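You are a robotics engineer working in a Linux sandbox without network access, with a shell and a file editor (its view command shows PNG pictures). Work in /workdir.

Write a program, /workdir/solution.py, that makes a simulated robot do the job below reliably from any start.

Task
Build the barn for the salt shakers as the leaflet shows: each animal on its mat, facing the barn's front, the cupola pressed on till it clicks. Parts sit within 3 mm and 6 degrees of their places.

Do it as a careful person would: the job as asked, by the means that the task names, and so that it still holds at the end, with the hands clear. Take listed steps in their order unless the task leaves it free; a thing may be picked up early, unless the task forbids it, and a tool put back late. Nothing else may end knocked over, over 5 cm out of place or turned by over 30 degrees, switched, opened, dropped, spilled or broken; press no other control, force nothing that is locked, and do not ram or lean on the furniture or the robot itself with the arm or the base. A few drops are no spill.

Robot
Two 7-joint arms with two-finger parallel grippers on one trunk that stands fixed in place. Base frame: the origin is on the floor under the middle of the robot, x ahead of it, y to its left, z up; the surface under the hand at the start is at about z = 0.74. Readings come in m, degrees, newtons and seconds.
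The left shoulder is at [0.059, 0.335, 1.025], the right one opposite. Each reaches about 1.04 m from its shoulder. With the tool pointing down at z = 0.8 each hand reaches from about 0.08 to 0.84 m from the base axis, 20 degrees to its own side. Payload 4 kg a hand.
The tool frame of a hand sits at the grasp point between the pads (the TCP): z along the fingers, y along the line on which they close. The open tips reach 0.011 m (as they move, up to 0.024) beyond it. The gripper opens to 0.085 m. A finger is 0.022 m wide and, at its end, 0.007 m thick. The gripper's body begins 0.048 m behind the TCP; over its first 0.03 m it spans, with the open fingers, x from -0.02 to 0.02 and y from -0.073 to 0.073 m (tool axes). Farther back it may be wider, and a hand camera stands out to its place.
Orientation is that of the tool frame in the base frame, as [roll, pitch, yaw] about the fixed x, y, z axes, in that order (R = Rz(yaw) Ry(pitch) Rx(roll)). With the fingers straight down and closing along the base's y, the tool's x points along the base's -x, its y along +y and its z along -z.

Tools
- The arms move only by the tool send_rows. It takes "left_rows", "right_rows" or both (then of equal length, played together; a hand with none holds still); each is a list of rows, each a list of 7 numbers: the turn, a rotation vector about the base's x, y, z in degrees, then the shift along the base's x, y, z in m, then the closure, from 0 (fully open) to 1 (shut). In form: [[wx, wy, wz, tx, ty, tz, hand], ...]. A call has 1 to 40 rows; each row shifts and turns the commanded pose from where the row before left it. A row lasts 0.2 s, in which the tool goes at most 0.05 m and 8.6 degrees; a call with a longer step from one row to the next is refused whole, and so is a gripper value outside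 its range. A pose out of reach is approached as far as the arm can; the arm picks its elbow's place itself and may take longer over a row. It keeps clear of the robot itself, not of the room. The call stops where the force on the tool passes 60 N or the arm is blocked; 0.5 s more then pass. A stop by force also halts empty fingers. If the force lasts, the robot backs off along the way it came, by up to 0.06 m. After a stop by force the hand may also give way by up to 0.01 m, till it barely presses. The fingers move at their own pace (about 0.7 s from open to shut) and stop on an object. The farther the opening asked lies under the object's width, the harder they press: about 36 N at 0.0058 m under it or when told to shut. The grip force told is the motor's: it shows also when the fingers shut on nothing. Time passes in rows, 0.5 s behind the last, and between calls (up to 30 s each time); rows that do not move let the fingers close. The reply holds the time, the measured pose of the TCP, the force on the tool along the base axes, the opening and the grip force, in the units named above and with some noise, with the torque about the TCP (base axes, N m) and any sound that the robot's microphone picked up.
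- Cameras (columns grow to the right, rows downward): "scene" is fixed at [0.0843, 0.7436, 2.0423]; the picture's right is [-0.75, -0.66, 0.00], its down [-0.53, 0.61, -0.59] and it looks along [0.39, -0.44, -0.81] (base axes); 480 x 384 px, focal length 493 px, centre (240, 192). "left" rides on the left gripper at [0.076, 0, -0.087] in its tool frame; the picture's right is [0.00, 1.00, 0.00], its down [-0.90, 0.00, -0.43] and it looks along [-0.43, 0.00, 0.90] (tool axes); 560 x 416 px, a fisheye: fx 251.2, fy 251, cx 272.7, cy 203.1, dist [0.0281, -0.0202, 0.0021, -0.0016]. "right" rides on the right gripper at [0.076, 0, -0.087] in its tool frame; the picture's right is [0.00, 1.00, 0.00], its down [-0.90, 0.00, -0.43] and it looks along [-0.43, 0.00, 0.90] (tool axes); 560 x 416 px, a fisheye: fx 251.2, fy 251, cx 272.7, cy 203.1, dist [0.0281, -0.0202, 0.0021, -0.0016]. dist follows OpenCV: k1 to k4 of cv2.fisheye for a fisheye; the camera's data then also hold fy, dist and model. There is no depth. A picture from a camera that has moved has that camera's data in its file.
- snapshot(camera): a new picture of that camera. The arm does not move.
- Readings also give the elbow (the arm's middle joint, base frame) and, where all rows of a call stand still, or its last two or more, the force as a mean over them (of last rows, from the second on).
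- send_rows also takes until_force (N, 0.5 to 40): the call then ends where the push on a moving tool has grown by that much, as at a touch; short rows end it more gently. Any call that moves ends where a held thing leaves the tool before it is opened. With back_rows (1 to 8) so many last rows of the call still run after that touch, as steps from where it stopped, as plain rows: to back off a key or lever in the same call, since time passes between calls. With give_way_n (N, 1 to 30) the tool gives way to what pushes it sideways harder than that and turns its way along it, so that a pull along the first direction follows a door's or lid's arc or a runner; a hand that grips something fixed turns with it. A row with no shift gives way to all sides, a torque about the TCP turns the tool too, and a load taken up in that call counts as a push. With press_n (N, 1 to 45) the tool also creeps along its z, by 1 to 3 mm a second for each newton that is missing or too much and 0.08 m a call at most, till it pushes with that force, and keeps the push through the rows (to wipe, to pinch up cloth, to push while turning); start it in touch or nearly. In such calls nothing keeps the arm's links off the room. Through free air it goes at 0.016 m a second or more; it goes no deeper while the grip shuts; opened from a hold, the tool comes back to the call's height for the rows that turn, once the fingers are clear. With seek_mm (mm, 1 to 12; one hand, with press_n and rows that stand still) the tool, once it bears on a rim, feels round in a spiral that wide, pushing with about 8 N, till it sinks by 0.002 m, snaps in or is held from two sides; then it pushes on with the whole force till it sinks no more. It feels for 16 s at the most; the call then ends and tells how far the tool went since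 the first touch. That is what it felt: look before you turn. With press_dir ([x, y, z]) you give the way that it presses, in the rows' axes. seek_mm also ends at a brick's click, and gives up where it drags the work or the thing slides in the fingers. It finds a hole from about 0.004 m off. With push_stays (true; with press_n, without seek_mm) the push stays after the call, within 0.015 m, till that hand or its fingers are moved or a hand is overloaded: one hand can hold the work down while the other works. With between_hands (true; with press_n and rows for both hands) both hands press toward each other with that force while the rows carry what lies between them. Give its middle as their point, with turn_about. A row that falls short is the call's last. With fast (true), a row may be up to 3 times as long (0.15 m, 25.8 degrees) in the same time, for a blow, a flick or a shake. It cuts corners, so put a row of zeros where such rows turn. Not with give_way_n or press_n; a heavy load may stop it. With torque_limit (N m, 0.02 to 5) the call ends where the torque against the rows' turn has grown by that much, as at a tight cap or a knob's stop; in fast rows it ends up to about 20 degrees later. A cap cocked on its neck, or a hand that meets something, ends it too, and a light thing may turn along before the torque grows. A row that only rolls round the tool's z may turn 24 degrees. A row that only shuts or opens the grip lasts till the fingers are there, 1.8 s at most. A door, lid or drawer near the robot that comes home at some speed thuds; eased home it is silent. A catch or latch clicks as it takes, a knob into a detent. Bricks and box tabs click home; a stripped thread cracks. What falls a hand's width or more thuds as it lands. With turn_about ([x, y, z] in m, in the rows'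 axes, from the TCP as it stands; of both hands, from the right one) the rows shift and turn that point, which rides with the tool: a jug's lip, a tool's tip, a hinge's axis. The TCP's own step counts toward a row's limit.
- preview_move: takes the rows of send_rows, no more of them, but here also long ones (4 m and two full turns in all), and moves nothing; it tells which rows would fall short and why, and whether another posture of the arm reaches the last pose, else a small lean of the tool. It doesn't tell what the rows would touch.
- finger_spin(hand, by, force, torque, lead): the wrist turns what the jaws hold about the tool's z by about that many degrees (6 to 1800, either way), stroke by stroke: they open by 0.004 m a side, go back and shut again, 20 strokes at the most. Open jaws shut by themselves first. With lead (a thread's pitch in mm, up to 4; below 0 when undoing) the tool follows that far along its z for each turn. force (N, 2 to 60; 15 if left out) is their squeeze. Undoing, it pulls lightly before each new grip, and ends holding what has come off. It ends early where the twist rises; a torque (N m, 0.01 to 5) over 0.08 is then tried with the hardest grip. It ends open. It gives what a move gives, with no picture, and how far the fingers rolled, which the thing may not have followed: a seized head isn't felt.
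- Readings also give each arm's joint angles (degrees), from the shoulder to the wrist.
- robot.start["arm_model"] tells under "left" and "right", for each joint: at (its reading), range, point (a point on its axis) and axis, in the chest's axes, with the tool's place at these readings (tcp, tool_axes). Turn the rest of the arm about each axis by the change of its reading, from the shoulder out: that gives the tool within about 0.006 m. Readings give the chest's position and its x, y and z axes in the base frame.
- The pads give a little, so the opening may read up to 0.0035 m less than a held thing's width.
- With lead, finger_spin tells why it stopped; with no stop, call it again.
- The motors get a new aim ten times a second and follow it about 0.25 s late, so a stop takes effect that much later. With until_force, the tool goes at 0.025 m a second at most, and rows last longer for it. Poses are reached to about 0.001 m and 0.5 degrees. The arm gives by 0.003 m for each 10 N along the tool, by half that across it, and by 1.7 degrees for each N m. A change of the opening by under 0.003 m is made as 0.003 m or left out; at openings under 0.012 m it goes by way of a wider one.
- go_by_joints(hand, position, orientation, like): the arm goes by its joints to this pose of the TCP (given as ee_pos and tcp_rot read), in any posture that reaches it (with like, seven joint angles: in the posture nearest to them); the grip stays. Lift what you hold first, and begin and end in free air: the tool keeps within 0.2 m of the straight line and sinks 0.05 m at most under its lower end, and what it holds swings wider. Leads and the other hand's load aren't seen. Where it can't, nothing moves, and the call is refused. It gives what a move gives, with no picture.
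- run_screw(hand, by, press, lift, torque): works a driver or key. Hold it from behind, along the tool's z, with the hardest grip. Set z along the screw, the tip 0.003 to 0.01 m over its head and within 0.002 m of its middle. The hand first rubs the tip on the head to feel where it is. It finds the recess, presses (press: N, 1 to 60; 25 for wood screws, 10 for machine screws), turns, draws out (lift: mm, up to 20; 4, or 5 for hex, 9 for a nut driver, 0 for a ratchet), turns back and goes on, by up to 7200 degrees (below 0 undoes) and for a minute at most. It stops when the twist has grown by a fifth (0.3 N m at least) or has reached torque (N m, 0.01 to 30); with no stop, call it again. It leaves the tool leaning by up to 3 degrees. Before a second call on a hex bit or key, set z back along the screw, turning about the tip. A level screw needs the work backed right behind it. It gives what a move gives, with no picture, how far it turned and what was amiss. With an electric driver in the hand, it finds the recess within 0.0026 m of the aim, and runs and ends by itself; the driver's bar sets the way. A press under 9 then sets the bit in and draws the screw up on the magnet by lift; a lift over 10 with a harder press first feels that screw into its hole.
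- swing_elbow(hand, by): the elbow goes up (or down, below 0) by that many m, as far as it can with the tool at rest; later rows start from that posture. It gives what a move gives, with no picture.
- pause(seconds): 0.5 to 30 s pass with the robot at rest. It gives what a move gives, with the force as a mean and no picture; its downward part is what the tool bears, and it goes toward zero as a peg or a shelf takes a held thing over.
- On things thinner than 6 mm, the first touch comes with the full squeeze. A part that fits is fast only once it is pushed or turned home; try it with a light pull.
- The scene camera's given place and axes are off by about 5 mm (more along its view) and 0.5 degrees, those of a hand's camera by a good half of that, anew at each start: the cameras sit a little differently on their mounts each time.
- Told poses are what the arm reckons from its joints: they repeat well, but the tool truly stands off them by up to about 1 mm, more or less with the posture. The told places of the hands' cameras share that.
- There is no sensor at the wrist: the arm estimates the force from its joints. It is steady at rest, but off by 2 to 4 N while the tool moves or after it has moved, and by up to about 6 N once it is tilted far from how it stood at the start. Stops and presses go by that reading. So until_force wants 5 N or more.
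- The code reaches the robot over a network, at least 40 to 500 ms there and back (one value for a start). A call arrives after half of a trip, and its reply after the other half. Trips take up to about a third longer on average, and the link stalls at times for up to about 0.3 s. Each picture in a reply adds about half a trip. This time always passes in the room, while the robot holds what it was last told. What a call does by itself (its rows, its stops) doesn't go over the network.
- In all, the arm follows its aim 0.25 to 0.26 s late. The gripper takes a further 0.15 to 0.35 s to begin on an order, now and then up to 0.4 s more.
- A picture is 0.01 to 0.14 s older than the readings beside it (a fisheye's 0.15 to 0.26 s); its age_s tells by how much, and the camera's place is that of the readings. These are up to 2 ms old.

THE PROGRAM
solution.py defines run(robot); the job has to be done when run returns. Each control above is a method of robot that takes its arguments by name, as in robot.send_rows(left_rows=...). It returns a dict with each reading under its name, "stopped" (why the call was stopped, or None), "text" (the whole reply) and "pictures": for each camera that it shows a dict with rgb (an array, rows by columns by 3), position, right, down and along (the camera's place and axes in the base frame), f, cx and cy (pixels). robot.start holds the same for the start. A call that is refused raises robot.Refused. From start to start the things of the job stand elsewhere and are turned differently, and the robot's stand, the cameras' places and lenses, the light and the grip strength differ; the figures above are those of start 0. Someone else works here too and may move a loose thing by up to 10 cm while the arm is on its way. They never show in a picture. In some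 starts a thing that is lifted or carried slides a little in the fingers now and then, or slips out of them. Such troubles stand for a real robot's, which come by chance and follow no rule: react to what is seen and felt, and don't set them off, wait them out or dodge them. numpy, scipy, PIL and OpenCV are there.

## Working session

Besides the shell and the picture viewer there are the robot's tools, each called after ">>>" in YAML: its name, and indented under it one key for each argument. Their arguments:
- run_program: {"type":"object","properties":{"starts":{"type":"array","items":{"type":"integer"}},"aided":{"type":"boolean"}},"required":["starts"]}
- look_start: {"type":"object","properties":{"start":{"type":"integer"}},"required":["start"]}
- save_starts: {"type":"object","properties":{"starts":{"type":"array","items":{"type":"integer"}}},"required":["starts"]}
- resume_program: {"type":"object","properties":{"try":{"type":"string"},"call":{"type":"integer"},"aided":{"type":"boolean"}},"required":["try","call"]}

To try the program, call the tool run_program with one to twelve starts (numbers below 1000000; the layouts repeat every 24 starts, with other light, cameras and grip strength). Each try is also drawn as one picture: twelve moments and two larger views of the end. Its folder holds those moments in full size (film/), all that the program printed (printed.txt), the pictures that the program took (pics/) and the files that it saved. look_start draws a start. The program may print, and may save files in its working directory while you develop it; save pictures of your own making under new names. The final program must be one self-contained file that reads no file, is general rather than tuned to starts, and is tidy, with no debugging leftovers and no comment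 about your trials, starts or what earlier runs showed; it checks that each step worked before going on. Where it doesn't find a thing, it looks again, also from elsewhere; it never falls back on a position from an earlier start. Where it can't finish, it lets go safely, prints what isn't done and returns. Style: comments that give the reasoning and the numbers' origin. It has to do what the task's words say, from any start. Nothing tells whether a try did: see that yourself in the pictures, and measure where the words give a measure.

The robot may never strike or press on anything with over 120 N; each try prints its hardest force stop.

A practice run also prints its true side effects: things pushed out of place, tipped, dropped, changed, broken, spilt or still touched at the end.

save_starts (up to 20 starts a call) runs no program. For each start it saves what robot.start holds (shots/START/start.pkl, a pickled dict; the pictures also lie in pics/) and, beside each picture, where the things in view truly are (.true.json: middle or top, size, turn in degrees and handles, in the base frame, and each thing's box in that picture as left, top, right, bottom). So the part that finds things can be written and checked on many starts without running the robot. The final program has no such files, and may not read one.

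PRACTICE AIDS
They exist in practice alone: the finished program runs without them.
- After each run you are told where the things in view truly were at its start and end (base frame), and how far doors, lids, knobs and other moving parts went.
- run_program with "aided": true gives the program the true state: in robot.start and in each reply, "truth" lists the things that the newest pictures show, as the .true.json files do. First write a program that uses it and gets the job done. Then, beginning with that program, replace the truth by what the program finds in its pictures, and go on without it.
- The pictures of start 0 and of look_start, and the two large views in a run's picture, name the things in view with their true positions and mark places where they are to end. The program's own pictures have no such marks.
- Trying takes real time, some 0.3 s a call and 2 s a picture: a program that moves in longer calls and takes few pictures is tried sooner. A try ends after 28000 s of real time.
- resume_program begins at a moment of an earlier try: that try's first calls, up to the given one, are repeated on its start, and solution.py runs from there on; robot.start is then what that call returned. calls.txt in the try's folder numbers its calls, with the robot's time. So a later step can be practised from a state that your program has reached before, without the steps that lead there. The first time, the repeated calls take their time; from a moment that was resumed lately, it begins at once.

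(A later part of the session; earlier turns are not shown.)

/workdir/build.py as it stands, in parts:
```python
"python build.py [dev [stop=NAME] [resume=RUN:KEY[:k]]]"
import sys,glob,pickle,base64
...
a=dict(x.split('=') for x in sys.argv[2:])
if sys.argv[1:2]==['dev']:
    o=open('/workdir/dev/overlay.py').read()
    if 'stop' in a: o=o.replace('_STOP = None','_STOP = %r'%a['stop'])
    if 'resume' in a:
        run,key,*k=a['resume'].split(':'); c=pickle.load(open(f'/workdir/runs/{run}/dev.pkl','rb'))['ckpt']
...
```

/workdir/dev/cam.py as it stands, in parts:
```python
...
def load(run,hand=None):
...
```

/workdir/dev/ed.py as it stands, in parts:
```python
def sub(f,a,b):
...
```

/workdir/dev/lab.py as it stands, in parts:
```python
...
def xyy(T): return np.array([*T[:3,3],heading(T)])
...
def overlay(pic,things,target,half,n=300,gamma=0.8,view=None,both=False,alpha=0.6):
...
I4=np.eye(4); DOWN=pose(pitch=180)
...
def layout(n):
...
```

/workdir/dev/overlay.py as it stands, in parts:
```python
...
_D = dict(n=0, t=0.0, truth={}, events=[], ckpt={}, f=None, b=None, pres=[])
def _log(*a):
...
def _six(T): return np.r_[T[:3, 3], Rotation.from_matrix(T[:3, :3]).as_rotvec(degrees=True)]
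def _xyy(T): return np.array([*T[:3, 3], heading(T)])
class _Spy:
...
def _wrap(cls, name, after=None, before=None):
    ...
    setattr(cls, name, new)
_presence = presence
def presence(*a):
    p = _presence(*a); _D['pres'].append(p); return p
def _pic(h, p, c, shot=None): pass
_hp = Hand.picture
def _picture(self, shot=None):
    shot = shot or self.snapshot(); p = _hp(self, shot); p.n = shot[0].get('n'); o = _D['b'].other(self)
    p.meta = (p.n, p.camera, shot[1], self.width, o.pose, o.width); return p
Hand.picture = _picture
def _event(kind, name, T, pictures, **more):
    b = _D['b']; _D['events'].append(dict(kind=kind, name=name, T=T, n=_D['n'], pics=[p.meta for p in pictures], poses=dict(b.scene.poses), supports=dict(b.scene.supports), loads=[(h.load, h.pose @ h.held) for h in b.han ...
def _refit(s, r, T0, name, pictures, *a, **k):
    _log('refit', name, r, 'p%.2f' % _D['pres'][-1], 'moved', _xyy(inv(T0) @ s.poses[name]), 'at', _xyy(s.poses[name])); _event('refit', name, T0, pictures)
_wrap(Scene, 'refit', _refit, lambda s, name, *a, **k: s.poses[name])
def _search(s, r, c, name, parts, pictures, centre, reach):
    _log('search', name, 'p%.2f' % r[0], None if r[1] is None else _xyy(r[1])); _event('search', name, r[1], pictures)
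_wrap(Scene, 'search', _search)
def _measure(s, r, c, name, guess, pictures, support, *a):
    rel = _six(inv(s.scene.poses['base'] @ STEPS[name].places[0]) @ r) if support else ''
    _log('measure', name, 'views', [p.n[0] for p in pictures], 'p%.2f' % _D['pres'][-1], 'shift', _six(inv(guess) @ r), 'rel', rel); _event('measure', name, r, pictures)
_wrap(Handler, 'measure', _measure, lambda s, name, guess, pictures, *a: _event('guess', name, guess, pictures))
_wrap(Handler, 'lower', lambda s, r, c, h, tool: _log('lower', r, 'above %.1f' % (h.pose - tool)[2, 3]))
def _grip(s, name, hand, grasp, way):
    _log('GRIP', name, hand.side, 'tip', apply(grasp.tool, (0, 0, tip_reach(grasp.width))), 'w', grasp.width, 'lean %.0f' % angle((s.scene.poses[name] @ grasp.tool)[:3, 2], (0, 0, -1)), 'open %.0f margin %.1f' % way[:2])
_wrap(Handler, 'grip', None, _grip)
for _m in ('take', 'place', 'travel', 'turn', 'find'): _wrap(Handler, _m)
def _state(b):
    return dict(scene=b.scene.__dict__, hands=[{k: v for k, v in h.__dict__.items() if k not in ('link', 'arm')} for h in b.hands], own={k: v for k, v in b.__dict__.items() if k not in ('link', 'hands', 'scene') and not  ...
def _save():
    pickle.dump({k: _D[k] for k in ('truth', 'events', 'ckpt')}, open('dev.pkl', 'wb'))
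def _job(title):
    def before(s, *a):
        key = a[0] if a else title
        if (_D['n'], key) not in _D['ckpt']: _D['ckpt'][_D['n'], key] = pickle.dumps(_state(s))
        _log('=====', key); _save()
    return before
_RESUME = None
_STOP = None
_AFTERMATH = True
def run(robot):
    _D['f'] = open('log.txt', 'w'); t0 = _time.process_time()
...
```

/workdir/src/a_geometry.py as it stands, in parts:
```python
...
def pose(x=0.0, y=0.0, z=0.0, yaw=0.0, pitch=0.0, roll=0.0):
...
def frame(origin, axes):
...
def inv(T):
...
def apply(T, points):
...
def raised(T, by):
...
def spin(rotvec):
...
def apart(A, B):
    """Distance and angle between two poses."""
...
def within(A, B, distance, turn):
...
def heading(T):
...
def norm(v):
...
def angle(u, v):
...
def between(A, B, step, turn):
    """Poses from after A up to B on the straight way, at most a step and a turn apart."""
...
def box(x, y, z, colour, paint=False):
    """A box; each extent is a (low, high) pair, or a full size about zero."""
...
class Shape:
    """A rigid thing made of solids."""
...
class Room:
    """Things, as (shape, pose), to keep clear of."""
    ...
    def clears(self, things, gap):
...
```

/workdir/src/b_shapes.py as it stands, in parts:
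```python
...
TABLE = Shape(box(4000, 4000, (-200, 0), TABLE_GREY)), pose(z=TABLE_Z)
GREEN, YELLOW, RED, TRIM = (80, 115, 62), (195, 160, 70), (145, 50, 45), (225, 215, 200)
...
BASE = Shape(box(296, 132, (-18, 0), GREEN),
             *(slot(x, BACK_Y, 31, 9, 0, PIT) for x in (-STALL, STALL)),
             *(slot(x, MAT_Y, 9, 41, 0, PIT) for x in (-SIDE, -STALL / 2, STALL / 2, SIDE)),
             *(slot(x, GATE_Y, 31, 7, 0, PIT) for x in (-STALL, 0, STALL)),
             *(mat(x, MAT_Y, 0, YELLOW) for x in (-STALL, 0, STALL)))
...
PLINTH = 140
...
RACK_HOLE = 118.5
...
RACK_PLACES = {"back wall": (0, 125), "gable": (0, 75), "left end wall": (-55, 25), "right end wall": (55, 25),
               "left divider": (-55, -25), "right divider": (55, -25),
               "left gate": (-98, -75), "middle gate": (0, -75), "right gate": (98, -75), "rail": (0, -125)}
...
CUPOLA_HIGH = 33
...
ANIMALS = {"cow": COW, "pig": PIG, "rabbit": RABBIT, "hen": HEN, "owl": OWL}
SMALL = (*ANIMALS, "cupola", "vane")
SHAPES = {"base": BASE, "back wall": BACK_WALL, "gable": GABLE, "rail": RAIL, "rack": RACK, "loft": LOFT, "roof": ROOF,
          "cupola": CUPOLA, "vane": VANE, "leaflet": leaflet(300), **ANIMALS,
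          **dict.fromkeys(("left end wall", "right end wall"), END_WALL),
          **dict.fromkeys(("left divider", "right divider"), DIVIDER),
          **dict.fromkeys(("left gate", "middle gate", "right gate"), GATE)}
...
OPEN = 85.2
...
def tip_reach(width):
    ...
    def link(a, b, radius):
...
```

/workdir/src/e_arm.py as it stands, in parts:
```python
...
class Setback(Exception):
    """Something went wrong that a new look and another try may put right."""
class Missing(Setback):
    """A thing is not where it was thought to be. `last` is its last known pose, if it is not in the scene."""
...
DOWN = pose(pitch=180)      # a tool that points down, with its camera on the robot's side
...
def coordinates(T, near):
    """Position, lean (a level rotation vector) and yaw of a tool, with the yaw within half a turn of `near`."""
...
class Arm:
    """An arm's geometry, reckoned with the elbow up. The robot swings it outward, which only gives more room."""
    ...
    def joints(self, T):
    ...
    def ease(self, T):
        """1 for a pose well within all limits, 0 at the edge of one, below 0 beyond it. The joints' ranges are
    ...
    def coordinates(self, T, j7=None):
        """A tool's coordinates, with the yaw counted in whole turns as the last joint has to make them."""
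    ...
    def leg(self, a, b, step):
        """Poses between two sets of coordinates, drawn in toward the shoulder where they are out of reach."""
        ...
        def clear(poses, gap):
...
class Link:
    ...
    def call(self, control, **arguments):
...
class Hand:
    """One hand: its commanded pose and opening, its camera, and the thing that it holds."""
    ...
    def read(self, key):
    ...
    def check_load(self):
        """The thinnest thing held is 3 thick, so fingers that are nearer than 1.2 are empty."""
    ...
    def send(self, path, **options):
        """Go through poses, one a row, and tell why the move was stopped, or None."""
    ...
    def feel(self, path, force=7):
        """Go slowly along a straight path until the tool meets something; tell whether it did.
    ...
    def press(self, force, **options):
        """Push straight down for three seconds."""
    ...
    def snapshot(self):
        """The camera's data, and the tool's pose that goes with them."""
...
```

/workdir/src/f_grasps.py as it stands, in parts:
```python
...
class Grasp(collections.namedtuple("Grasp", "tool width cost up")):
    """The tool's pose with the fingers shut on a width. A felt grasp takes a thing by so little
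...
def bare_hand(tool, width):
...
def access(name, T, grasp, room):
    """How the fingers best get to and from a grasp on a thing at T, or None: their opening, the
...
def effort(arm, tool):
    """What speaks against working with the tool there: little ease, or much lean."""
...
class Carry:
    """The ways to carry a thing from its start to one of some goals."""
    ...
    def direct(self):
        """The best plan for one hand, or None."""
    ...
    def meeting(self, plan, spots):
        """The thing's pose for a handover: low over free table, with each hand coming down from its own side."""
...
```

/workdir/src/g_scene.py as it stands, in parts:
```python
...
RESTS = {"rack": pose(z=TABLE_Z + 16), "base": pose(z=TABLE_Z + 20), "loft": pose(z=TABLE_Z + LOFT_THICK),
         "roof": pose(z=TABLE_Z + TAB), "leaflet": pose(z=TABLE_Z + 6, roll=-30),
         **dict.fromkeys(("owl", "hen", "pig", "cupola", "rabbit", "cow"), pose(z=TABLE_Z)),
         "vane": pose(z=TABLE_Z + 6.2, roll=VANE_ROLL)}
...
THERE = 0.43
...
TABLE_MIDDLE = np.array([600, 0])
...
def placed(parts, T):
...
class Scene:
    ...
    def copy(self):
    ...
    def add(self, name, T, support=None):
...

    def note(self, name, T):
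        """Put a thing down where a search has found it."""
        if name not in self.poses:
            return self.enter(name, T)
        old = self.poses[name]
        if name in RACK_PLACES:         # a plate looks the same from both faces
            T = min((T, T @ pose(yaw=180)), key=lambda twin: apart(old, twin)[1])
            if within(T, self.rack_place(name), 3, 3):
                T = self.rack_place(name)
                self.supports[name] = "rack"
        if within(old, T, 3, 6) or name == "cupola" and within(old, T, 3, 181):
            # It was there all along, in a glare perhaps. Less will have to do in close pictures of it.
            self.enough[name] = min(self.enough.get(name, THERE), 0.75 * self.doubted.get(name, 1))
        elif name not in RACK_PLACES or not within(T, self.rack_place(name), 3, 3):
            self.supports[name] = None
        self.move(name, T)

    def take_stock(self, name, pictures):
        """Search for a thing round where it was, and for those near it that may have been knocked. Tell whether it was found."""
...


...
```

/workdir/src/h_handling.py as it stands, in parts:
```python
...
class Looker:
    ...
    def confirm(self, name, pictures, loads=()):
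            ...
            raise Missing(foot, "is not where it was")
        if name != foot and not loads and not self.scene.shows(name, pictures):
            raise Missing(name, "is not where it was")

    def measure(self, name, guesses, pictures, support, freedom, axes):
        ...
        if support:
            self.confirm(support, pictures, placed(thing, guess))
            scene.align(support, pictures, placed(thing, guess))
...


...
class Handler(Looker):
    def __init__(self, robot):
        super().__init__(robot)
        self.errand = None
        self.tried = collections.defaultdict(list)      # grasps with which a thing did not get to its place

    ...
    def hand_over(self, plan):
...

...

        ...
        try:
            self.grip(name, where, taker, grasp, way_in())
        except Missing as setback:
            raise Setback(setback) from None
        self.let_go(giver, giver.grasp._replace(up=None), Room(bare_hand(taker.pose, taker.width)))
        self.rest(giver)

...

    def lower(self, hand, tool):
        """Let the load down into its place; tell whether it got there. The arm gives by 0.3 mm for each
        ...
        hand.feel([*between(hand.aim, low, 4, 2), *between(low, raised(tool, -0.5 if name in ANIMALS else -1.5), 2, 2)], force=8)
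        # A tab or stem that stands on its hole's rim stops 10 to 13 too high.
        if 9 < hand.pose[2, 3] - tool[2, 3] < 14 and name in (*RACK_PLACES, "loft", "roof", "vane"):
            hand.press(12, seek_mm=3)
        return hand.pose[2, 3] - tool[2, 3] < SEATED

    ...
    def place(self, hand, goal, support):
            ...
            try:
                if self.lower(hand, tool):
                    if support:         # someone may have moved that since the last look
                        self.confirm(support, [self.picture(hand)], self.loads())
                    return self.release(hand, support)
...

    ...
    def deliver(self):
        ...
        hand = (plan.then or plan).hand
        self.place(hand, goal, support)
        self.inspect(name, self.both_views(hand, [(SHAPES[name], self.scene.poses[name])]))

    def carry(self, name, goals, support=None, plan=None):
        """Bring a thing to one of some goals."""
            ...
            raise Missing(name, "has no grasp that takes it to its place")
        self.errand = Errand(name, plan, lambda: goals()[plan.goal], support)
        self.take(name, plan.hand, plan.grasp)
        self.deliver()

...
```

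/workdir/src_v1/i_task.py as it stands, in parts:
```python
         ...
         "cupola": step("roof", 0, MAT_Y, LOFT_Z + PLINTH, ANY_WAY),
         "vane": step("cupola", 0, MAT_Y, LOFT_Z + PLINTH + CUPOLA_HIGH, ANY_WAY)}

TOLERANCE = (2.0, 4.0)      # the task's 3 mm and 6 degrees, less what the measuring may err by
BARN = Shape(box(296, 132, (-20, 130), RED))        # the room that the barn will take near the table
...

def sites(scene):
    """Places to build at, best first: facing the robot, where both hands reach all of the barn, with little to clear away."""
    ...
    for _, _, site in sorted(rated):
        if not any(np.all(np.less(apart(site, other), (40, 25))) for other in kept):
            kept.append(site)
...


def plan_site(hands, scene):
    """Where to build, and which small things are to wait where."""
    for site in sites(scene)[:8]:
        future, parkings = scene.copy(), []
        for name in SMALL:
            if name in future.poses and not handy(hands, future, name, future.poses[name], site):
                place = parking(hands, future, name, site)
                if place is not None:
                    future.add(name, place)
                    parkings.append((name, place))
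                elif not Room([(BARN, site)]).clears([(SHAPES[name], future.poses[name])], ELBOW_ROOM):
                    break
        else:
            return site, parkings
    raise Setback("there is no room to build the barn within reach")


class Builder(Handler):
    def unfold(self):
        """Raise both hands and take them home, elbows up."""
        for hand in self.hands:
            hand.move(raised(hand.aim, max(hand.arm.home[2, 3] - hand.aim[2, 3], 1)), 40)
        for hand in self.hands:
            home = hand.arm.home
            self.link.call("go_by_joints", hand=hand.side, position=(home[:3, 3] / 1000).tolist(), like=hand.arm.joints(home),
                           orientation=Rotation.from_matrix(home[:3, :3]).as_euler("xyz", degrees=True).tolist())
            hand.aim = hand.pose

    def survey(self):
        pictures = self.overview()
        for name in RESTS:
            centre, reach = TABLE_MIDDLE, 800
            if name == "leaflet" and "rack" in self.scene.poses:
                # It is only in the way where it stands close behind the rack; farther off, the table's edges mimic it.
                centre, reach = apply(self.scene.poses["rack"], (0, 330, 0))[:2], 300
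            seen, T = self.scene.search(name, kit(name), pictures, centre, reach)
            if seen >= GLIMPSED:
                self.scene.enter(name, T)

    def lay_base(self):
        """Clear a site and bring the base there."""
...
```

```bash
cd /workdir && cat > t.py <<'EOF'
exec(open('dev/ed.py').read())
H='src/h_handling.py'; G='src/g_scene.py'
sub(H,'''        try:
            self.grip(name, where, taker, grasp, way_in())
        except Missing as setback:
            raise Setback(setback) from None
''','''        self.grip(name, where, taker, grasp, way_in())
''')
sub(H,'if name != foot and not loads and not self.scene.shows','if name != foot and not self.scene.shows')
sub(H,'self.confirm(support, pictures, placed(thing, guess))','self.confirm(scene.foot(support), pictures, placed(thing, guess))')
sub(H,'self.confirm(support, [self.picture(hand)], self.loads())','self.confirm(self.scene.foot(support), [self.picture(hand)], self.loads())')
sub(H,'''        # A tab or stem that stands on its hole's rim stops 10 to 13 too high.
        if 9 < hand.pose[2, 3] - tool[2, 3] < 14 and name in (*RACK_PLACES, "loft", "roof", "vane"):
''','''        # A tab or stem that catches on its hole's rim stops up to 13 too high.
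        if SEATED < hand.pose[2, 3] - tool[2, 3] < 14 and support and name not in ANIMALS:
''')
sub(H,'def lower(self, hand, tool):','def lower(self, hand, tool, support):')
sub(H,'if self.lower(hand, tool):','if self.lower(hand, tool, support):')
sub(H,'''        self.errand = None
''','''        self.errand, self.hitches = None, 0             # the carry under way, and the setbacks that it has had
        self.deliveries = collections.Counter()
''')
sub(H,'''        self.place(hand, goal, support)
        self.inspect(''','''        self.place(hand, goal, support)
        self.deliveries[name, support] += 1
        self.tried[name].clear()
        self.inspect(''')
sub(H,'''        self.errand = Errand(name, plan, lambda: goals()[plan.goal], support)
''','''        self.errand, self.hitches = Errand(name, plan, lambda: goals()[plan.goal], support), 0
''')
s=open(G).read(); i=s.index('    def note(self'); j=s.index('    def take_stock')
s=s[:i]+'''    def note(self, name, T):
        """Put a thing where a search has found it."""
        if name not in self.poses:
            return self.enter(name, T)
        old, support, doubted = self.poses[name], None, self.doubted.pop(name, 1)
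        if name in RACK_PLACES:         # a plate looks the same from both faces
            T = min((T, T @ pose(yaw=180)), key=lambda twin: apart(old, twin)[1])
        if within(old, T, 3, 181 if name == "cupola" else 6):
            # It was there all along, in a glare perhaps. Less will have to do in close pictures of it.
            self.enough[name] = min(self.enough.get(name, THERE), 0.75 * doubted)
            support = self.supports[name]
        if name in RACK_PLACES and within(T, self.rack_place(name), 3, 3):
            T, support = self.rack_place(name), "rack"
        self.supports[name] = support
        self.move(name, T)

'''+s[j:]
open(G,'w').write(s)
open(H,'a').write('''
    def unfold(self, hand):
        """Raise a hand and take it home by its joints, elbow up."""
        home = hand.arm.home
        hand.send(between(hand.aim, raised(hand.aim, max(home[2, 3] - hand.aim[2, 3], 1)), 40, 8))
        self.link.call("go_by_joints", hand=hand.side, position=(home[:3, 3] / 1000).tolist(), like=hand.arm.joints(home),
                       orientation=Rotation.from_matrix(home[:3, :3]).as_euler("xyz", degrees=True).tolist())
        hand.aim = hand.pose

    def withdraw(self, hand):
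        """Take an empty hand home from wherever it is; among things, it rises before it opens."""
        if not self.scene.room().clears(bare_hand(hand.aim, OPEN), 15):
            start = hand.arm.coordinates(hand.aim)
            hand.send(hand.arm.leg(start, start + (0, 0, 70, 0, 0, 0), 15))
        try:
            self.rest(hand)
        except Setback:
            if not self.other(hand).load:
                self.unfold(hand)

    def recover(self, setback):
        """Learn how things stand after a setback, and get the hands empty: at the load's goal, if that can be done."""
        missing = isinstance(setback, Missing)
        if missing and setback.last is not None:
            self.scene.add(setback.name, setback.last)
        self.link.call("pause", seconds=1)
        for hand in self.hands:
            hand.aim = hand.pose
            hand.check_load()
            if not hand.load:
                self.withdraw(hand)
        if missing and all(hand.load != setback.name for hand in self.hands):
            self.find(setback.name)
        self.hitches += 1
        holder = next((hand for hand in self.hands if hand.load), None)
        if holder and self.hitches <= 3:
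            self.deliver()
        elif holder:
            self.set_down(holder)
            raise Missing(self.errand.name, "had to be put down")
''')
T='src/i_task.py'
s=open(T).read()
head=s[:s.index('TOLERANCE = ')].replace('LOFT_Z + PLINTH + CUPOLA_HIGH, ANY_WAY)}','LOFT_Z + PLINTH + CUPOLA_HIGH)}')
sites=s[s.index('def sites(scene)'):s.index('def plan_site')].replace('np.all(np.less(apart(site, other), (40, 25)))','within(site, other, 40, 25)')
open(T,'w').write(head+'''# The animals that each of these parts shuts in.
SHUT_IN = {"loft": ("cow", "pig", "rabbit"), "roof": ("hen", "owl")}

TOLERANCE = (3, 6)          # from the task
BARN = Shape(box(296, 132, (-20, 130), RED))        # the room that the barn will take near the table
EASY = 2.8                  # the cost of a carry up to which no better way is looked for


def in_the_way(name, T, site):
    return not Room([(BARN, site)]).clears([(SHAPES[name], T)], ELBOW_ROOM)


def handy(hands, scene, name, T, site):
    """Whether a thing at T is out of the way, and can be fetched with ease when the barn has grown up to its turn."""
    if in_the_way(name, T, site):
        return False
    before = list(STEPS)[:list(STEPS).index(name)]
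    built = [(BASE, site), *((SHAPES[part], site @ STEPS[part].places[0]) for part in before)]
    # The vane only has to be picked up: the other hand takes it from there.
    goals = [T] if name == "vane" else [site @ place for place in STEPS[name].places]
    plan = Carry(hands, name, T, goals, Room([TABLE, *built, *scene.things([name, "base", *before])])).direct()
    return plan is not None and plan.cost < EASY


def parkings(hands, scene, name, site):
    """For one free spot after another, the poses in which a small thing would be handy there."""
    x0, y0, _ = scene.poses[name][:3, 3]
    spots = sorted(scene.spots(22, [name], [(BARN, site)]), key=lambda spot: spot[0] + math.hypot(spot[1] - x0, spot[2] - y0) / 400)
    for _, x, y in spots[:30]:
        places = [pose(x, y, yaw=heading(site) + turn) @ RESTS[name] for turn in (0, 90, 180, 270)]
        yield from filter(None, [[T for T in places if handy(hands, scene, name, T, site)]])


'''+sites+'''def plan_site(hands, scene):
    """Where to build, and which small things are to wait where."""
    for site in sites(scene)[:8]:
        future, moves = scene.copy(), []
        for name in SMALL:
            if name not in future.poses or future.fallen(name) or handy(hands, future, name, future.poses[name], site):
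                continue
            for places in parkings(hands, future, name, site):
                plan = Carry(hands, name, future.poses[name], places, future.room([name])).direct()
                if plan and plan.cost < EASY:
                    future.add(name, places[plan.goal])
                    moves.append((name, places[plan.goal]))
                    break
            if in_the_way(name, future.poses[name], site):
                break
        else:
            return site, moves
    raise Setback("there is no room to build the barn within reach")


class Builder(Handler):
    """Each step is passed over once it is done, so that after a setback the job is simply begun again."""

    def __init__(self, robot):
        super().__init__(robot)
        self.job, self.done = None, set()
        self.stowings = collections.Counter()

    def survey(self):
        for hand in self.hands:
            hand.move(raised(hand.aim, max(hand.arm.home[2, 3] - hand.aim[2, 3], 1)), 40)
        for hand in self.hands:
            self.unfold(hand)
        pictures = self.overview()
        for name in RESTS:
            centre, reach = TABLE_MIDDLE, 800
            if name == "leaflet" and "rack" in self.scene.poses:
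                # It is only in the way where it stands close behind the rack; farther off, the table's edges mimic it.
                centre, reach = apply(self.scene.poses["rack"], (0, 330, 0))[:2], 300
            if name not in self.scene.poses:
                seen, T = self.scene.search(name, pictures, centre, reach)
                if seen >= THERE:
                    self.scene.enter(name, T)
        # A small thing may be hidden behind another for now, but these are too large for that.
        for name in ("rack", "base", "loft", "roof"):
            if name not in self.scene.poses:
                raise Setback(f"the {name} is nowhere to be seen")

    def lay_base(self):
        """Clear a site and bring the base there, with a halt on the way if one hand cannot do it in one go."""
        scene = self.scene
        site, moves = plan_site(self.hands, scene)
        if site is scene.poses["base"]:
            site = None
        for name, place in moves:
            self.carry(name, lambda: [place])
        if site is None:
            return
        room = scene.room(["base"])
        if Carry(self.hands, "base", scene.poses["base"], [site], room).direct() is None:
            halts = [pose(x, y, site[2, 3], yaw) for x in (560, 600, 640, 700) for y in (-40, 0, 40) for yaw in range(0, 360, 20)]
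            halts = [T for T in halts if room.clears([(BASE, raised(T, 20))], 15)]
            self.carry("base", lambda: halts)
        self.carry("base", lambda: [site])

    def nearest_place(self, name):
        """The place of a part that is nearest to where it is, and how far off it is, as a share of the tolerance."""
        base, T, middle = self.scene.poses["base"], self.scene.poses[name], pose(*SHAPES[name].middle)
        places = [base @ place for place in STEPS[name].places]
        if name == "cupola":
            places = [places[0] @ pose(yaw=heading(inv(places[0]) @ T))]
        return min(((place, max(np.divide(apart(place @ middle, T @ middle), TOLERANCE))) for place in places), key=lambda p: p[1])

    def in_place(self, name):
        """Tabs leave no play, but an animal or the vane is set again unless it is right by more than the
        measuring errs (1 mm, 2 degrees). After three tries a near miss is left, and told at the end."""
        tries = self.deliveries[name, STEPS[name].support]
        limit = 2.5 if tries >= 3 else 0.67 if tries < 2 and name in (*ANIMALS, "vane") else 1
        return name in self.scene.poses and self.nearest_place(name)[1] <= limit

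    def stow(self, name):
        """Bring a part to where it can wait and be fetched well: to its slots in the rack, or onto free table."""
        self.stowings[name] += 1
        if name in RACK_PLACES:
            return self.carry(name, lambda: [self.scene.rack_place(name)], "rack")
        for places in itertools.islice(parkings(self.hands, self.scene, name, self.scene.poses["base"]), 0, 12, 4):
            plan = self.plan(name, places)
            if plan:
                return self.carry(name, lambda: places, None, plan)
        raise Missing(name, "cannot be got out of where it is")

    def clear_up(self, names):
        """Of these parts, put back those that were knocked out of the rack, and clear away those that have got in the way."""
        scene = self.scene
        for name in names:
            if name in scene.poses and not scene.supports[name] and self.stowings[name] < 2 and (
                    name in RACK_PLACES or name in SMALL and in_the_way(name, scene.poses[name], scene.poses["base"])):
                self.stow(name)

    def audit(self, names):
        """See that some animals have not been brushed since they were set; look closer at any that seems to have moved."""
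        poses = self.scene.poses
        pictures = self.look_round([(SHAPES[name], poses[name]) for name in names], 2)
        for name in names:
            earlier = inv(poses["base"]) @ poses[name]
            self.inspect(name, pictures)
            if within(poses["base"] @ earlier, poses[name], 1.5, 3):
                poses[name] = poses["base"] @ earlier
            else:
                self.inspect(name, self.look_round([(SHAPES[name], poses[name])], 2))
            if not self.in_place(name):
                raise Setback(f"the {name} has been pushed out of its place")

    def fit_in(self, name):
        scene, (support, places) = self.scene, STEPS[name]
        later = list(STEPS)[list(STEPS).index(name) + 1:]

        def goals():
            return [scene.poses["base"] @ place for place in places]
        if name not in scene.poses:
            self.find(name)
        if not self.in_place(name):
            if not scene.fallen(name):      # what has fallen lies on top of what it has knocked
                self.clear_up(later)
            if name in SHUT_IN:
                self.audit(SHUT_IN[name])
            plan = self.plan(name, goals())
            if plan is None and (name in SMALL or name in RACK_PLACES and scene.supports[name] != "rack"):
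                self.stow(name)
            self.carry(name, goals, support, plan)
        if not self.in_place(name):
            raise Setback(f"the {name} is not quite in its place")
        place, error = self.nearest_place(name)
        scene.supports[name] = support
        if error <= 1 and name not in (*ANIMALS, "vane"):
            scene.poses[name] = place       # its slots hold it more exactly than it can be measured

    def click_on(self):
        """Press the cupola over its peg's catch. That takes some 20 N, at which it
        would slide in a grip, so the shut fingertips push on its top."""
        def tool(yaw):
            return pose(*apply(self.scene.poses["cupola"], (0, 0, CUPOLA_HIGH + tip_reach(0))), yaw) @ DOWN
        hand, yaw = min(itertools.product(self.hands, range(0, 360, 30)), key=lambda option:
                        effort(option[0].arm, tool(option[1])) + apart(option[0].aim, tool(option[1]))[1] / 500)
        self.rest(self.other(hand))
        self.travel(hand, raised(tool(yaw), 25), 0)
        self.confirm("cupola", [self.picture(hand)])
        clicks = self.link.clicks
        hand.move(raised(tool(yaw), 10), 5)
        hand.feel(between(hand.aim, raised(tool(yaw), -3), 2, 2))
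        for force in (30, 38, 45):
            hand.press(force)
            if self.link.clicks > clicks:
                break
        else:
            print("The cupola was pressed on with 45 N, but no click was heard.")
        # The push leaves the commanded pose up to 30 under the tool.
        hand.send(between(hand.aim, raised(hand.aim, 50), 5, 2))
        hand.aim = hand.pose

    def once(self, job, work):
        self.job = job
        if job not in self.done:
            work()
            self.done.add(job)

    def assemble(self):
        self.once("search for the parts", self.survey)
        self.once("base", self.lay_base)
        for name in STEPS:
            self.job = name
            self.fit_in(name)
            if name == "cupola":
                self.once("cupola's click", self.click_on)

    def build(self):
        setback, setbacks = None, collections.Counter()
        while setbacks[self.job] < 10:
            try:
                if setback:
                    self.recover(setback)
                self.assemble()
                break
            except Setback as new:
                print(f"Setback with the {self.job}: {new}.")
                setback = new
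                setbacks[self.job] += 1
        for hand in self.hands:
            with contextlib.suppress(Setback):
                if hand.load:
                    self.set_down(hand)
        for hand in self.hands:
            with contextlib.suppress(Setback):
                self.withdraw(hand)
        left = [name for name in STEPS if "base" not in self.scene.poses or name not in self.scene.poses
                or self.nearest_place(name)[1] > 1] + ["cupola's click"] * ("cupola's click" not in self.done)
        print("Not done: the " + ", the ".join(left) + "." if left else "The barn is built.")


def run(robot):
    Builder(robot).build()
''')
EOF
python t.py
cat > dev/mock.py <<'EOF'
"kinematic mock with perfect vision: tests the planning alone. usage: python dev/mock.py layouts..."
exec(open('/workdir/dev/lab.py').read())
import traceback
class Fake:
    class Refused(Exception): pass
    def __init__(s,n):
        st=pickle.load(open(f'/workdir/shots/{n}/start.pkl','rb')); s.start={k:v for k,v in st.items() if k!='pictures'}; s.r=dict(s.start); s.T={}; s.t=0; s.calls=0; s.w={}
        for h in('left','right'): s.T[h]=pose(*np.array(st[h+'_ee_pos'])*1000,*st[h+'_tcp_rot'][::-1])
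    def upd(s,h):
        T=s.T[h]; s.r=dict(s.r); s.r[h+'_ee_pos']=T[:3,3]/1000; s.r[h+'_tcp_rot']=Rotation.from_matrix(T[:3,:3]).as_euler('xyz',degrees=True)
        s.r[h+'_joint angles']=Arm(h).joints(T)
    def pause(s,seconds): return s.r
    def go_by_joints(s,hand,position,orientation,like):
        s.T[hand]=pose(*np.array(position)*1000,*orientation[::-1]); s.upd(hand); s.r['stopped']=None; s.r['text']=''; return s.r
    def send_rows(s,left_rows=None,right_rows=None,until_force=None,**kw):
        h='left' if left_rows else 'right'; s.calls+=1; s.t+=0.7
        for r in left_rows or right_rows:
            assert norm(r[3:6])<=0.05 and norm(r[:3])<=8.6,r
            s.T[h]=frame(s.T[h][:3,3]+np.array(r[3:6])*1000,spin(r[:3])@s.T[h][:3,:3]); s.t+=max(.2,norm(r[3:6])/.025 if until_force else 0)
        s.upd(h); s.r[h+'_width']=s.w.get(h,0)/1000 if r[6]==1 else OPEN*(1-r[6])/1000; s.r['stopped']=None; s.r['text']='heard: snap'
        if r[6]<1: s.w[h]=0
        return s.r
TB='-t' in sys.argv
class Pic:
    def __init__(s,cam): s.camera=cam; s.riders=[]
class M(Builder):
    def survey(s):
        for h in s.hands: s.unfold(h)
        o=layout(s.n)
        if s.n in LEAF: o['leaflet']=pose(*LEAF[s.n][:2],746,LEAF[s.n][2],roll=-30)
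        for k in RESTS:
            if k in o: s.scene.enter(k,pose(*o[k][:2,3],yaw=heading(o[k]))@RESTS[k])
        s.scene.refit=s.scene.shows=lambda *a,**k:True
    def picture(s,hand,shot=None): s.pics+=1; return Pic(hand.pose@hand.mount)
    def measure(s,name,guesses,pictures,*a):
        if len(pictures)<2: s.log.append('ONEVIEW')
        return guesses[0]
    def lower(s,hand,tool,support): hand.feel(between(hand.aim,tool,2,2)); return True
    def grip(s,name,where,hand,grasp,way):
        old=hand.feel; oo=hand.open_to
        def open_to(w): s.link.robot.w[hand.side]=grasp.width; oo(w)
        hand.open_to=open_to
        if grasp.felt:
            g=where()@grasp.tool; up=where()[:3,:3]@grasp.up; hand.feel=lambda path,force=7:old([T for T in path if (T-g)[:3,3]@up>=-.5],force)
        super().grip(name,where,hand,grasp,way); hand.__dict__.pop('feel',None); del hand.open_to; s.way=way
    def recover(s,e):
        if TB: traceback.print_exception(e)
        pickle.dump((s.scene.__dict__|dict(refit=None,shows=None),[(h.aim,h.load,h.grasp and tuple(h.grasp),h.width) for h in s.hands]),open(f'/workdir/v/fail{s.n}.pkl','wb')); raise RuntimeError('%s: %s'%(s.job,e))
    def carry(s,name,goals,support=None,plan=None):
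        start=s.scene.poses[name]; t=time.time(); room=s.scene.room([name]); super().carry(name,goals,support,plan); p=s.errand.plan; g=goals()[p.goal]
        q=p.then or p; w1=access(name,start,p.grasp,room); w2=access(name,g,q.grasp,room); tip=lambda p:apply(p.grasp.tool,(0,0,tip_reach(p.grasp.width))).round()
        lean=lambda T,p:angle((T@p.grasp.tool)[:3,2],(0,0,-1))
        s.log.append('%-14s %s tip%s w%.0f lean %2.0f/%2.0f ease %.1f/%.1f margin %.1f/%.1f cost %.1f to %s'%(name,p.hand.side[0],tip(p),p.grasp.width,lean(start,p),lean(g,q),p.hand.arm.ease(start@p.grasp.tool),q.hand.arm.ease(g@q.grasp.tool),w1.margin,w2.margin,p.cost,xyy(g).round()))
        if p.then: s.log.append('   RELAY tip%s at %s leans %.0f/%.0f ease %.1f/%.1f margin %.1f'%(tip(q),p.meeting[:3,3].round(),lean(p.meeting,p),lean(p.meeting,q),*(x.hand.arm.ease(p.meeting@x.grasp.tool) for x in (p,q)),s.way.margin))
        s.costs.append((round(p.cost,1),name+'*'*bool(p.then)))
LEAF={0:(790,440,-80),12:(795,437,-93),1:(900,360,-90),3:(790,400,-90),4:(850,400,-85),8:(760,500,-90),16:(748,400,-87)}
def make(n):
    b=M(Fake(n)); b.n=n; b.log=[]; b.costs=[]; b.pics=0; return b
if __name__=='__main__':
  V='-v' in sys.argv; import io
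  for n in [int(a) for a in sys.argv[1:] if a[0]!='-']:
    b=make(n); f=b.link.robot; t=time.time(); res='OK'
    try:
        with contextlib.redirect_stdout(io.StringIO()): b.build()
    except RuntimeError as e: res='FAIL %s'%e
    except Exception: res=traceback.format_exc()
    if V: print('\n'.join(b.log))
    print(n,res,'base',xyy(b.scene.poses.get('base',I4)).round(),'moves',len(b.costs),'oneview',b.log.count('ONEVIEW'),'sim %.0fs calls %d pics %d cpu %.0fs'%(f.t,f.calls,b.pics,time.time()-t),[(float(c),k) for c,k in sorted(b.costs)[-3:] if c>2],flush=True)
    pickle.dump(b.scene.poses,open(f'/workdir/v/end{n}.pkl','wb'))
EOF
(python dev/mock.py -v -t 15 > v/m1.txt 2>&1 &  python dev/mock.py -t 2 > v/m2.txt 2>&1; wait); cat v/m1.txt v/m2.txt | cut -c1-200
```

```text
back wall      l tip[-0.  0. 68.] w8 lean  0/ 0 ease 1.0/1.0 margin 7.0/8.0 cost 0.5 to [606. -40. 760. -84.]
right end wall l tip[-2.  0. 62.] w8 lean 15/15 ease 1.0/1.0 margin 8.0/8.0 cost 0.4 to [ 578. -169.  760. -174.]
left end wall  l tip[ 0.  0. 62.] w8 lean  0/ 0 ease 1.0/1.0 margin 8.0/8.0 cost 0.0 to [552.  79. 760.   6.]
cow            l tip[ -0. -16.  42.] w24 lean 18/18 ease 1.0/1.0 margin 8.0/8.0 cost 0.8 to [556.  38. 760. -84.]
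pig            l tip[0. 2. 8.] w30 lean  0/ 0 ease 1.0/1.0 margin 3.2/8.0 cost 0.9 to [565. -45. 760. -84.]
rabbit         r tip[-0. -6. 59.] w20 lean  0/ 0 ease 1.0/1.0 margin 8.0/5.6 cost 0.4 to [ 573. -127.  760.  -84.]
right divider  l tip[-14.   0.  35.] w8 lean  0/ 0 ease 1.0/1.0 margin 8.0/5.9 cost 0.7 to [ 569.  -86.  760. -174.]
left divider   l tip[-14.   0.  22.] w8 lean  0/ 0 ease 1.0/1.0 margin 8.0/5.0 cost 0.4 to [ 560.   -3.  760. -174.]
right gate     r tip[ 0. -5.  6.] w68 lean 15/15 ease 0.7/0.5 margin 8.0/4.5 cost 1.4 to [ 530. -132.  760.  -84.]
middle gate    l tip[-19.   0.   6.] w6 lean  0/ 0 ease 1.0/1.0 margin 6.3/3.5 cost 1.0 to [521. -49. 760. -84.]
left gate      l tip[23.  0. 17.] w6 lean  0/ 0 ease 1.0/1.0 margin 8.0/2.6 cost 1.7 to [512.  34. 760. -84.]
loft           r tip[0. 0. 8.] w10 lean  0/ 0 ease 1.0/1.0 margin 8.0/8.0 cost 0.3 to [565. -45. 862.  96.]
gable          l tip[ 2.  0. 72.] w6 lean 15/15 ease 1.0/1.0 margin 8.0/8.0 cost 0.2 to [603. -41. 862. -84.]
hen            r tip[ -0. -13.  40.] w16 lean  0/ 0 ease 1.0/1.0 margin 8.0/8.0 cost 0.0 to [561.  -5. 862. -84.]
owl            r tip[-0. -0. 47.] w35 lean  0/ 0 ease 1.0/1.0 margin 8.0/8.0 cost 0.8 to [569. -84. 862. -84.]
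rail           l tip[-16.   0.   9.] w6 lean  0/ 0 ease 1.0/1.0 margin 8.0/3.5 cost 1.2 to [527. -49. 862. -84.]
roof           r tip[ -0.  -3. 120.] w32 lean 15/15 ease 1.0/1.0 margin 8.0/8.0 cost 0.2 to [565. -45. 862.  96.]
cupola         r tip[4. 0. 8.] w32 lean 15/15 ease 1.0/1.0 margin 8.0/8.0 cost 0.2 to [ 565.  -45. 1002.  -44.]
vane           r tip[ 0. -6. -2.] w12 lean  0/15 ease 0.7/1.0 margin 5.8/8.0 cost 3.4 to [ 565.  -45. 1035.  -84.]
   RELAY tip[-17.   0.  15.] at [ 727. -164.  827.] leans 50/50 ease 1.0/0.2 margin 8.0
15 OK base [560. -45. 760. -84.] moves 19 oneview 0 sim 900s calls 277 pics 140 cpu 29s [(3.4, 'vane*')]
2 OK base [590. -55. 760. -90.] moves 22 oneview 0 sim 1079s calls 326 pics 158 cpu 32s [(2.7, 'vane*')]
```

```bash
cd /workdir && (nohup python dev/mock.py 0 1 3 4 5 6 7 8 9 10 11 > v/m1.txt 2>&1 & nohup python dev/mock.py 12 13 14 16 17 18 19 20 21 22 23 > v/m2.txt 2>&1 &) ; python - <<'EOF'
s=open('/workdir/dev/overlay.py').read()
head=s[:s.index('_presence = presence')]
open('/workdir/dev/overlay.py','w').write(head+'''_presence = presence
def presence(*a, **k):
    p = _presence(*a, **k); _D['pres'].append(p); return p
_hp = Hand.picture
def _picture(self, shot=None):
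    shot = shot or self.snapshot(); p = _hp(self, shot); p.n = shot[0].get('n'); o = _D['b'].other(self)
    p.meta = (p.n, p.camera, shot[1], self.width, o.pose, o.width); return p
Hand.picture = _picture
def _event(kind, name, T, pictures, **more):
    b = _D['b']; _D['events'].append(dict(kind=kind, name=name, T=T, n=_D['n'], pics=[p.meta for p in pictures], poses=dict(b.scene.poses), supports=dict(b.scene.supports), loads=[(h.load, h.pose @ h.held) for h in b.hands if h.load], **more))
def _refit(s, r, T0, name, pictures, *a, **k):
    _log('refit', name, r, 'p%.2f' % _D['pres'][-1], 'moved', _xyy(inv(T0) @ s.poses[name]), 'at', _xyy(s.poses[name])); _event('refit', name, T0, pictures)
_wrap(Scene, 'refit', _refit, lambda s, name, *a, **k: s.poses[name])
_wrap(Scene, 'shows', lambda s, r, c, name, *a: _log('shows', name, r, 'p%.2f' % _D['pres'][-1]))
def _search(s, r, c, name, pictures, centre, reach, *a):
    _log('search', name, a, 'p%.2f' % r[0], None if r[1] is None else (_xyy(r[1]), r[1][2, :3]), 'cpu %.0f' % (_time.process_time() - c)); _event('search', name, r[1], pictures)
for _m in ('search', 'search_fallen'): _wrap(Scene, _m, _search, lambda *a: _time.process_time())
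_wrap(Scene, 'take_stock', None, lambda s, name, pictures: _event('stock', name, s.poses[name], pictures))
def _measure(s, r, c, name, guesses, pictures, support, *a):
    if r is None: return _log('measure', name, 'views', [p.n[0] for p in pictures], 'p%.2f' % _D['pres'][-1], 'NOT SEEN')
    rel = _six(inv(s.scene.poses['base'] @ STEPS[name].places[0]) @ r) if support else ''
    _log('measure', name, 'views', [p.n[0] for p in pictures], 'p%.2f' % _D['pres'][-1], 'shift', _six(inv(guesses[0]) @ r), 'rel', rel); _event('measure', name, r, pictures)
_wrap(Looker, 'measure', _measure, lambda s, name, guesses, pictures, *a: _event('guess', name, guesses[0], pictures))
_wrap(Handler, 'lower', lambda s, r, c, h, tool, *a: _log('lower', r, 'above %.1f' % (h.pose - tool)[2, 3]))
def _grip(s, name, where, hand, grasp, way):
    _log('GRIP', name, hand.side, 'tip', apply(grasp.tool, (0, 0, tip_reach(grasp.width))), 'w %.1f' % grasp.width, 'lean %.0f' % angle((where() @ grasp.tool)[:3, 2], (0, 0, -1)), 'open %.0f margin %.1f' % way[:2])
_wrap(Handler, 'grip', None, _grip)
_wrap(Handler, 'plan', lambda s, r, c, name, goals: _log('plan', name, r and ('%.1f' % r.cost, r.hand.side, r.then and r.meeting[:3, 3]), 'cpu %.0f' % (_time.process_time() - c)), lambda *a: _time.process_time())
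_wrap(Handler, 'recover', None, lambda s, e: (_log('!!!!! RECOVER', s.job, e), _checkpoint(s, 'recover', e)))
def _state(b):
    hands = [{k: tuple(v) if k == 'grasp' and v else v for k, v in h.__dict__.items() if k not in ('link', 'arm')} for h in b.hands]
    return dict(scene=b.scene.__dict__, hands=hands, own={k: v for k, v in b.__dict__.items() if k not in ('link', 'hands', 'scene', 'errand') and not callable(v)}, clicks=b.link.clicks)
def _save():
    pickle.dump({k: _D[k] for k in ('truth', 'events', 'ckpt')}, open('dev.pkl', 'wb'))
def _checkpoint(s, key, e=None):
    st = _state(s)
    if isinstance(e, Missing): st['missing'] = (e.name, e.last)
    _D['ckpt'].setdefault((_D['n'], key), pickle.dumps(st)); _save()
def _job(title):
    def before(s, *a):
        key = a[0] if a else title
        if not (a and key in s.scene.poses and s.in_place(key)):
            if key == _STOP: raise SystemExit
            _checkpoint(s, key); _log('=====', key)
    return before
_RESUME = None
_STOP = None
_TEST = None
def run(robot):
    _D['f'] = open('log.txt', 'w'); t0 = _time.process_time()
    b = _D['b'] = Builder(_Spy(robot))
    for m in ('lay_base', 'fit_in', 'click_on'): _wrap(Builder, m, None, _job(m))
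    if _RESUME:
        (n, key), blob = pickle.loads(base64.b64decode(_RESUME)); st = pickle.loads(blob); _D['n'] = n
        b.scene.__dict__.update(st['scene']); b.__dict__.update(st['own']); b.link.clicks = st['clicks']
        for h, d in zip(b.hands, st['hands']): h.__dict__.update(d); h.grasp = h.grasp and Grasp(*h.grasp)
        if 'left_ee_pos' not in robot.start: b.link.call('pause', seconds=0.5)
        if 'missing' in st:
            def first():
                del b.assemble; raise Missing(st['missing'][0], 'resumed', st['missing'][1])
            b.assemble = first
    if _TEST: exec(_TEST, globals(), dict(b=b)) if False else exec(_TEST, globals() | dict(b=b))
    try: b.build()
    except SystemExit: pass
    except Exception: print(traceback.format_exc()[-600:]); _log(traceback.format_exc())
    _save(); print('calls', _D['n'], 't %.0f' % _D['t'], 'cpu %.0f' % (_time.process_time() - t0))
'''.replace("exec(_TEST, globals(), dict(b=b)) if False else ",""))
s=open('/workdir/build.py').read()
s=s.replace("    if 'resume' in a:","    if 'test' in a: o=o.replace('_TEST = None','_TEST = %r'%open('/workdir/dev/test_%s.py'%a['test']).read())\n    if 'resume' in a:").replace('[stop=NAME]','[stop=NAME] [test=NAME]')
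open('/workdir/build.py','w').write(s)
open('/workdir/dev/test_vane.py','w').write('''
def assemble():
    b.once("survey", b.survey); b.job = 'vane'
    if not b.deliveries['vane', 'rack']:
        b.carry('vane', lambda: [b.scene.poses['rack'] @ pose(RACK_HOLE, yaw=y) for y in range(0, 360, 30)], 'rack')
    _log('vane in rack', _six(inv(b.scene.poses['rack']) @ b.scene.poses['vane'])); raise SystemExit
b.assemble = assemble
''')
EOF
python build.py dev test=vane; sleep 420; cat v/m1.txt v/m2.txt | cut -c1-220
```

```text
2428 lines
0 OK base [590.  35. 760. -80.] moves 22 oneview 0 sim 1076s calls 327 pics 158 cpu 27s [(4.1, 'vane*')]
1 FAIL vane: there is no clear way for the left hand base [ 570.  -10.  760. -120.] moves 22 oneview 0 sim 1002s calls 308 pics 155 cpu 97s [(2.4, 'base')]
3 OK base [ 590.   35.  760. -100.] moves 22 oneview 0 sim 1098s calls 329 pics 158 cpu 24s [(3.0, 'vane*')]
4 FAIL vane: there is no clear way for the left hand base [590. -55. 760. -80.] moves 23 oneview 0 sim 1092s calls 332 pics 161 cpu 26s [(5.6, 'base')]
5 OK base [ 470.  -10.  760. -100.] moves 24 oneview 0 sim 1184s calls 350 pics 170 cpu 28s [(2.9, 'base')]
6 FAIL vane: there is no clear way for the left hand base [610. -40. 760. -90.] moves 20 oneview 0 sim 921s calls 280 pics 143 cpu 21s []
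7 OK base [570.  35. 760. -90.] moves 21 oneview 0 sim 1074s calls 313 pics 152 cpu 22s [(2.5, 'vane*')]
8 OK base [560.  73. 760. -92.] moves 19 oneview 0 sim 956s calls 284 pics 140 cpu 22s [(3.9, 'vane*')]
9 OK base [530.   5. 760. -90.] moves 23 oneview 0 sim 1137s calls 340 pics 164 cpu 26s [(2.3, 'vane*')]
10 FAIL back wall: the back wall has no grasp that takes it to its place base [610. -85. 760. -90.] moves 2 oneview 0 sim 76s calls 30 pics 12 cpu 4s []
11 OK base [550. -25. 760. -90.] moves 22 oneview 0 sim 1043s calls 322 pics 158 cpu 26s [(2.9, 'vane*')]
12 FAIL vane: the vane cannot be got out of where it is base [570.  80. 760. -90.] moves 21 oneview 0 sim 973s calls 295 pics 149 cpu 42s []
13 OK base [ 570.    5.  760. -100.] moves 22 oneview 0 sim 1106s calls 330 pics 158 cpu 26s [(3.2, 'vane*')]
14 FAIL vane: there is no clear way for the left hand base [610. -25. 760. -90.] moves 21 oneview 0 sim 976s calls 295 pics 149 cpu 23s []
16 OK base [ 490.   50.  760. -100.] moves 20 oneview 0 sim 1001s calls 300 pics 146 cpu 23s [(2.2, 'vane*')]
17 Traceback (most recent call last):
  File "/workdir/dev/mock.py", line 64, in <module>
    with contextlib.redirect_stdout(io.StringIO()): b.build()
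                                                    ~~~~~~~^^
  File "/workdir/src/i_task.py", line 272, in build
    self.assemble()
    ~~~~~~~~~~~~~^^
  File "/workdir/src/i_task.py", line 264, in assemble
    self.once("cupola's click", self.click_on)
    ~~~~~~~~~^^^^^^^^^^^^^^^^^^^^^^^^^^^^^^^^^
  File "/workdir/src/i_task.py", line 254, in once
    work()
    ~~~~^^
  File "/workdir/src/i_task.py", line 236, in click_on
    self.travel(hand, raised(tool(yaw), 25), 0)
    ~~~~~~~~~~~^^^^^^^^^^^^^^^^^^^^^^^^^^^^^^^^
  File "/workdir/src/h_handling.py", line 41, in travel
    hand.follow([*path, *path[-1:] * 2 * bool(down), *down[:-1], goal])
    ~~~~~~~~~~~^^^^^^^^^^^^^^^^^^^^^^^^^^^^^^^^^^^^^^^^^^^^^^^^^^^^^^^^
  File "/workdir/src/e_arm.py", line 177, in follow
    stopped = self.send([*path, goal, goal, goal])
  File "/workdir/src/e_arm.py", line 164, in send
    reply = self.link.call("send_rows", **{f"{self.side}_rows": np.array(rows[first:first + 40]).tolist()}, **options)
  File "/workdir/src/e_arm.py", line 113, in call
    self.reading = getattr(self.robot, control)(**arguments)
                   ~~~~~~~~~~~~~~~~~~~~~~~~~~~~^^^^^^^^^^^^^
  File "/workdir/dev/mock.py", line 18, in send_rows
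    assert norm(r[3:6])<=0.05 and norm(r[:3])<=8.6,r
           ^^^^^^^^^^^^^^^^^^^^^^^^^^^^^^^^^^^^^^^
AssertionError: [0.0, 0.0, 0.0, 0.039530683820662944, -0.028820750580321325, 0.014381411485802346, 1.0]
 base [610. -70. 760. -90.] moves 20 oneview 0 sim 906s calls 273 pics 142 cpu 21s []
18 Traceback (most recent call last):
  File "/workdir/dev/mock.py", line 64, in <module>
    with contextlib.redirect_stdout(io.StringIO()): b.build()
                                                    ~~~~~~~^^
  File "/workdir/src/i_task.py", line 272, in build
    self.assemble()
    ~~~~~~~~~~~~~^^
  File "/workdir/src/i_task.py", line 264, in assemble
    self.once("cupola's click", self.click_on)
    ~~~~~~~~~^^^^^^^^^^^^^^^^^^^^^^^^^^^^^^^^^
  File "/workdir/src/i_task.py", line 254, in once
    work()
    ~~~~^^
  File "/workdir/src/i_task.py", line 236, in click_on
    self.travel(hand, raised(tool(yaw), 25), 0)
    ~~~~~~~~~~~^^^^^^^^^^^^^^^^^^^^^^^^^^^^^^^^
  File "/workdir/src/h_handling.py", line 41, in travel
    hand.follow([*path, *path[-1:] * 2 * bool(down), *down[:-1], goal])
    ~~~~~~~~~~~^^^^^^^^^^^^^^^^^^^^^^^^^^^^^^^^^^^^^^^^^^^^^^^^^^^^^^^^
  File "/workdir/src/e_arm.py", line 177, in follow
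    stopped = self.send([*path, goal, goal, goal])
  File "/workdir/src/e_arm.py", line 164, in send
    reply = self.link.call("send_rows", **{f"{self.side}_rows": np.array(rows[first:first + 40]).tolist()}, **options)
  File "/workdir/src/e_arm.py", line 113, in call
    self.reading = getattr(self.robot, control)(**arguments)
                   ~~~~~~~~~~~~~~~~~~~~~~~~~~~~^^^^^^^^^^^^^
  File "/workdir/dev/mock.py", line 18, in send_rows
    assert norm(r[3:6])<=0.05 and norm(r[:3])<=8.6,r
           ^^^^^^^^^^^^^^^^^^^^^^^^^^^^^^^^^^^^^^^
AssertionError: [0.0, 0.0, 0.0, 0.04555748097967887, -0.03561537298672047, 0.03036664229577832, 1.0]
 base [ 610. -100.  760.  -80.] moves 20 oneview 0 sim 915s calls 276 pics 142 cpu 21s []
19 FAIL vane: there is no clear way for the left hand base [610. -25. 760. -90.] moves 22 oneview 0 sim 1026s calls 312 pics 155 cpu 24s [(2.3, 'back wall')]
20 OK base [ 470.  -25.  760. -110.] moves 24 oneview 0 sim 1158s calls 347 pics 170 cpu 27s [(2.6, 'vane*')]
21 OK base [550. -25. 760. -90.] moves 20 oneview 0 sim 967s calls 297 pics 146 cpu 21s [(2.3, 'vane*')]
22 OK base [573. -79. 760. -97.] moves 19 oneview 0 sim 901s calls 276 pics 140 cpu 22s [(2.3, 'vane*')]
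23 OK base [ 590. -100.  760.  -90.] moves 23 oneview 0 sim 1096s calls 337 pics 164 cpu 25s [(2.5, 'base'), (3.3, 'vane*')]
```

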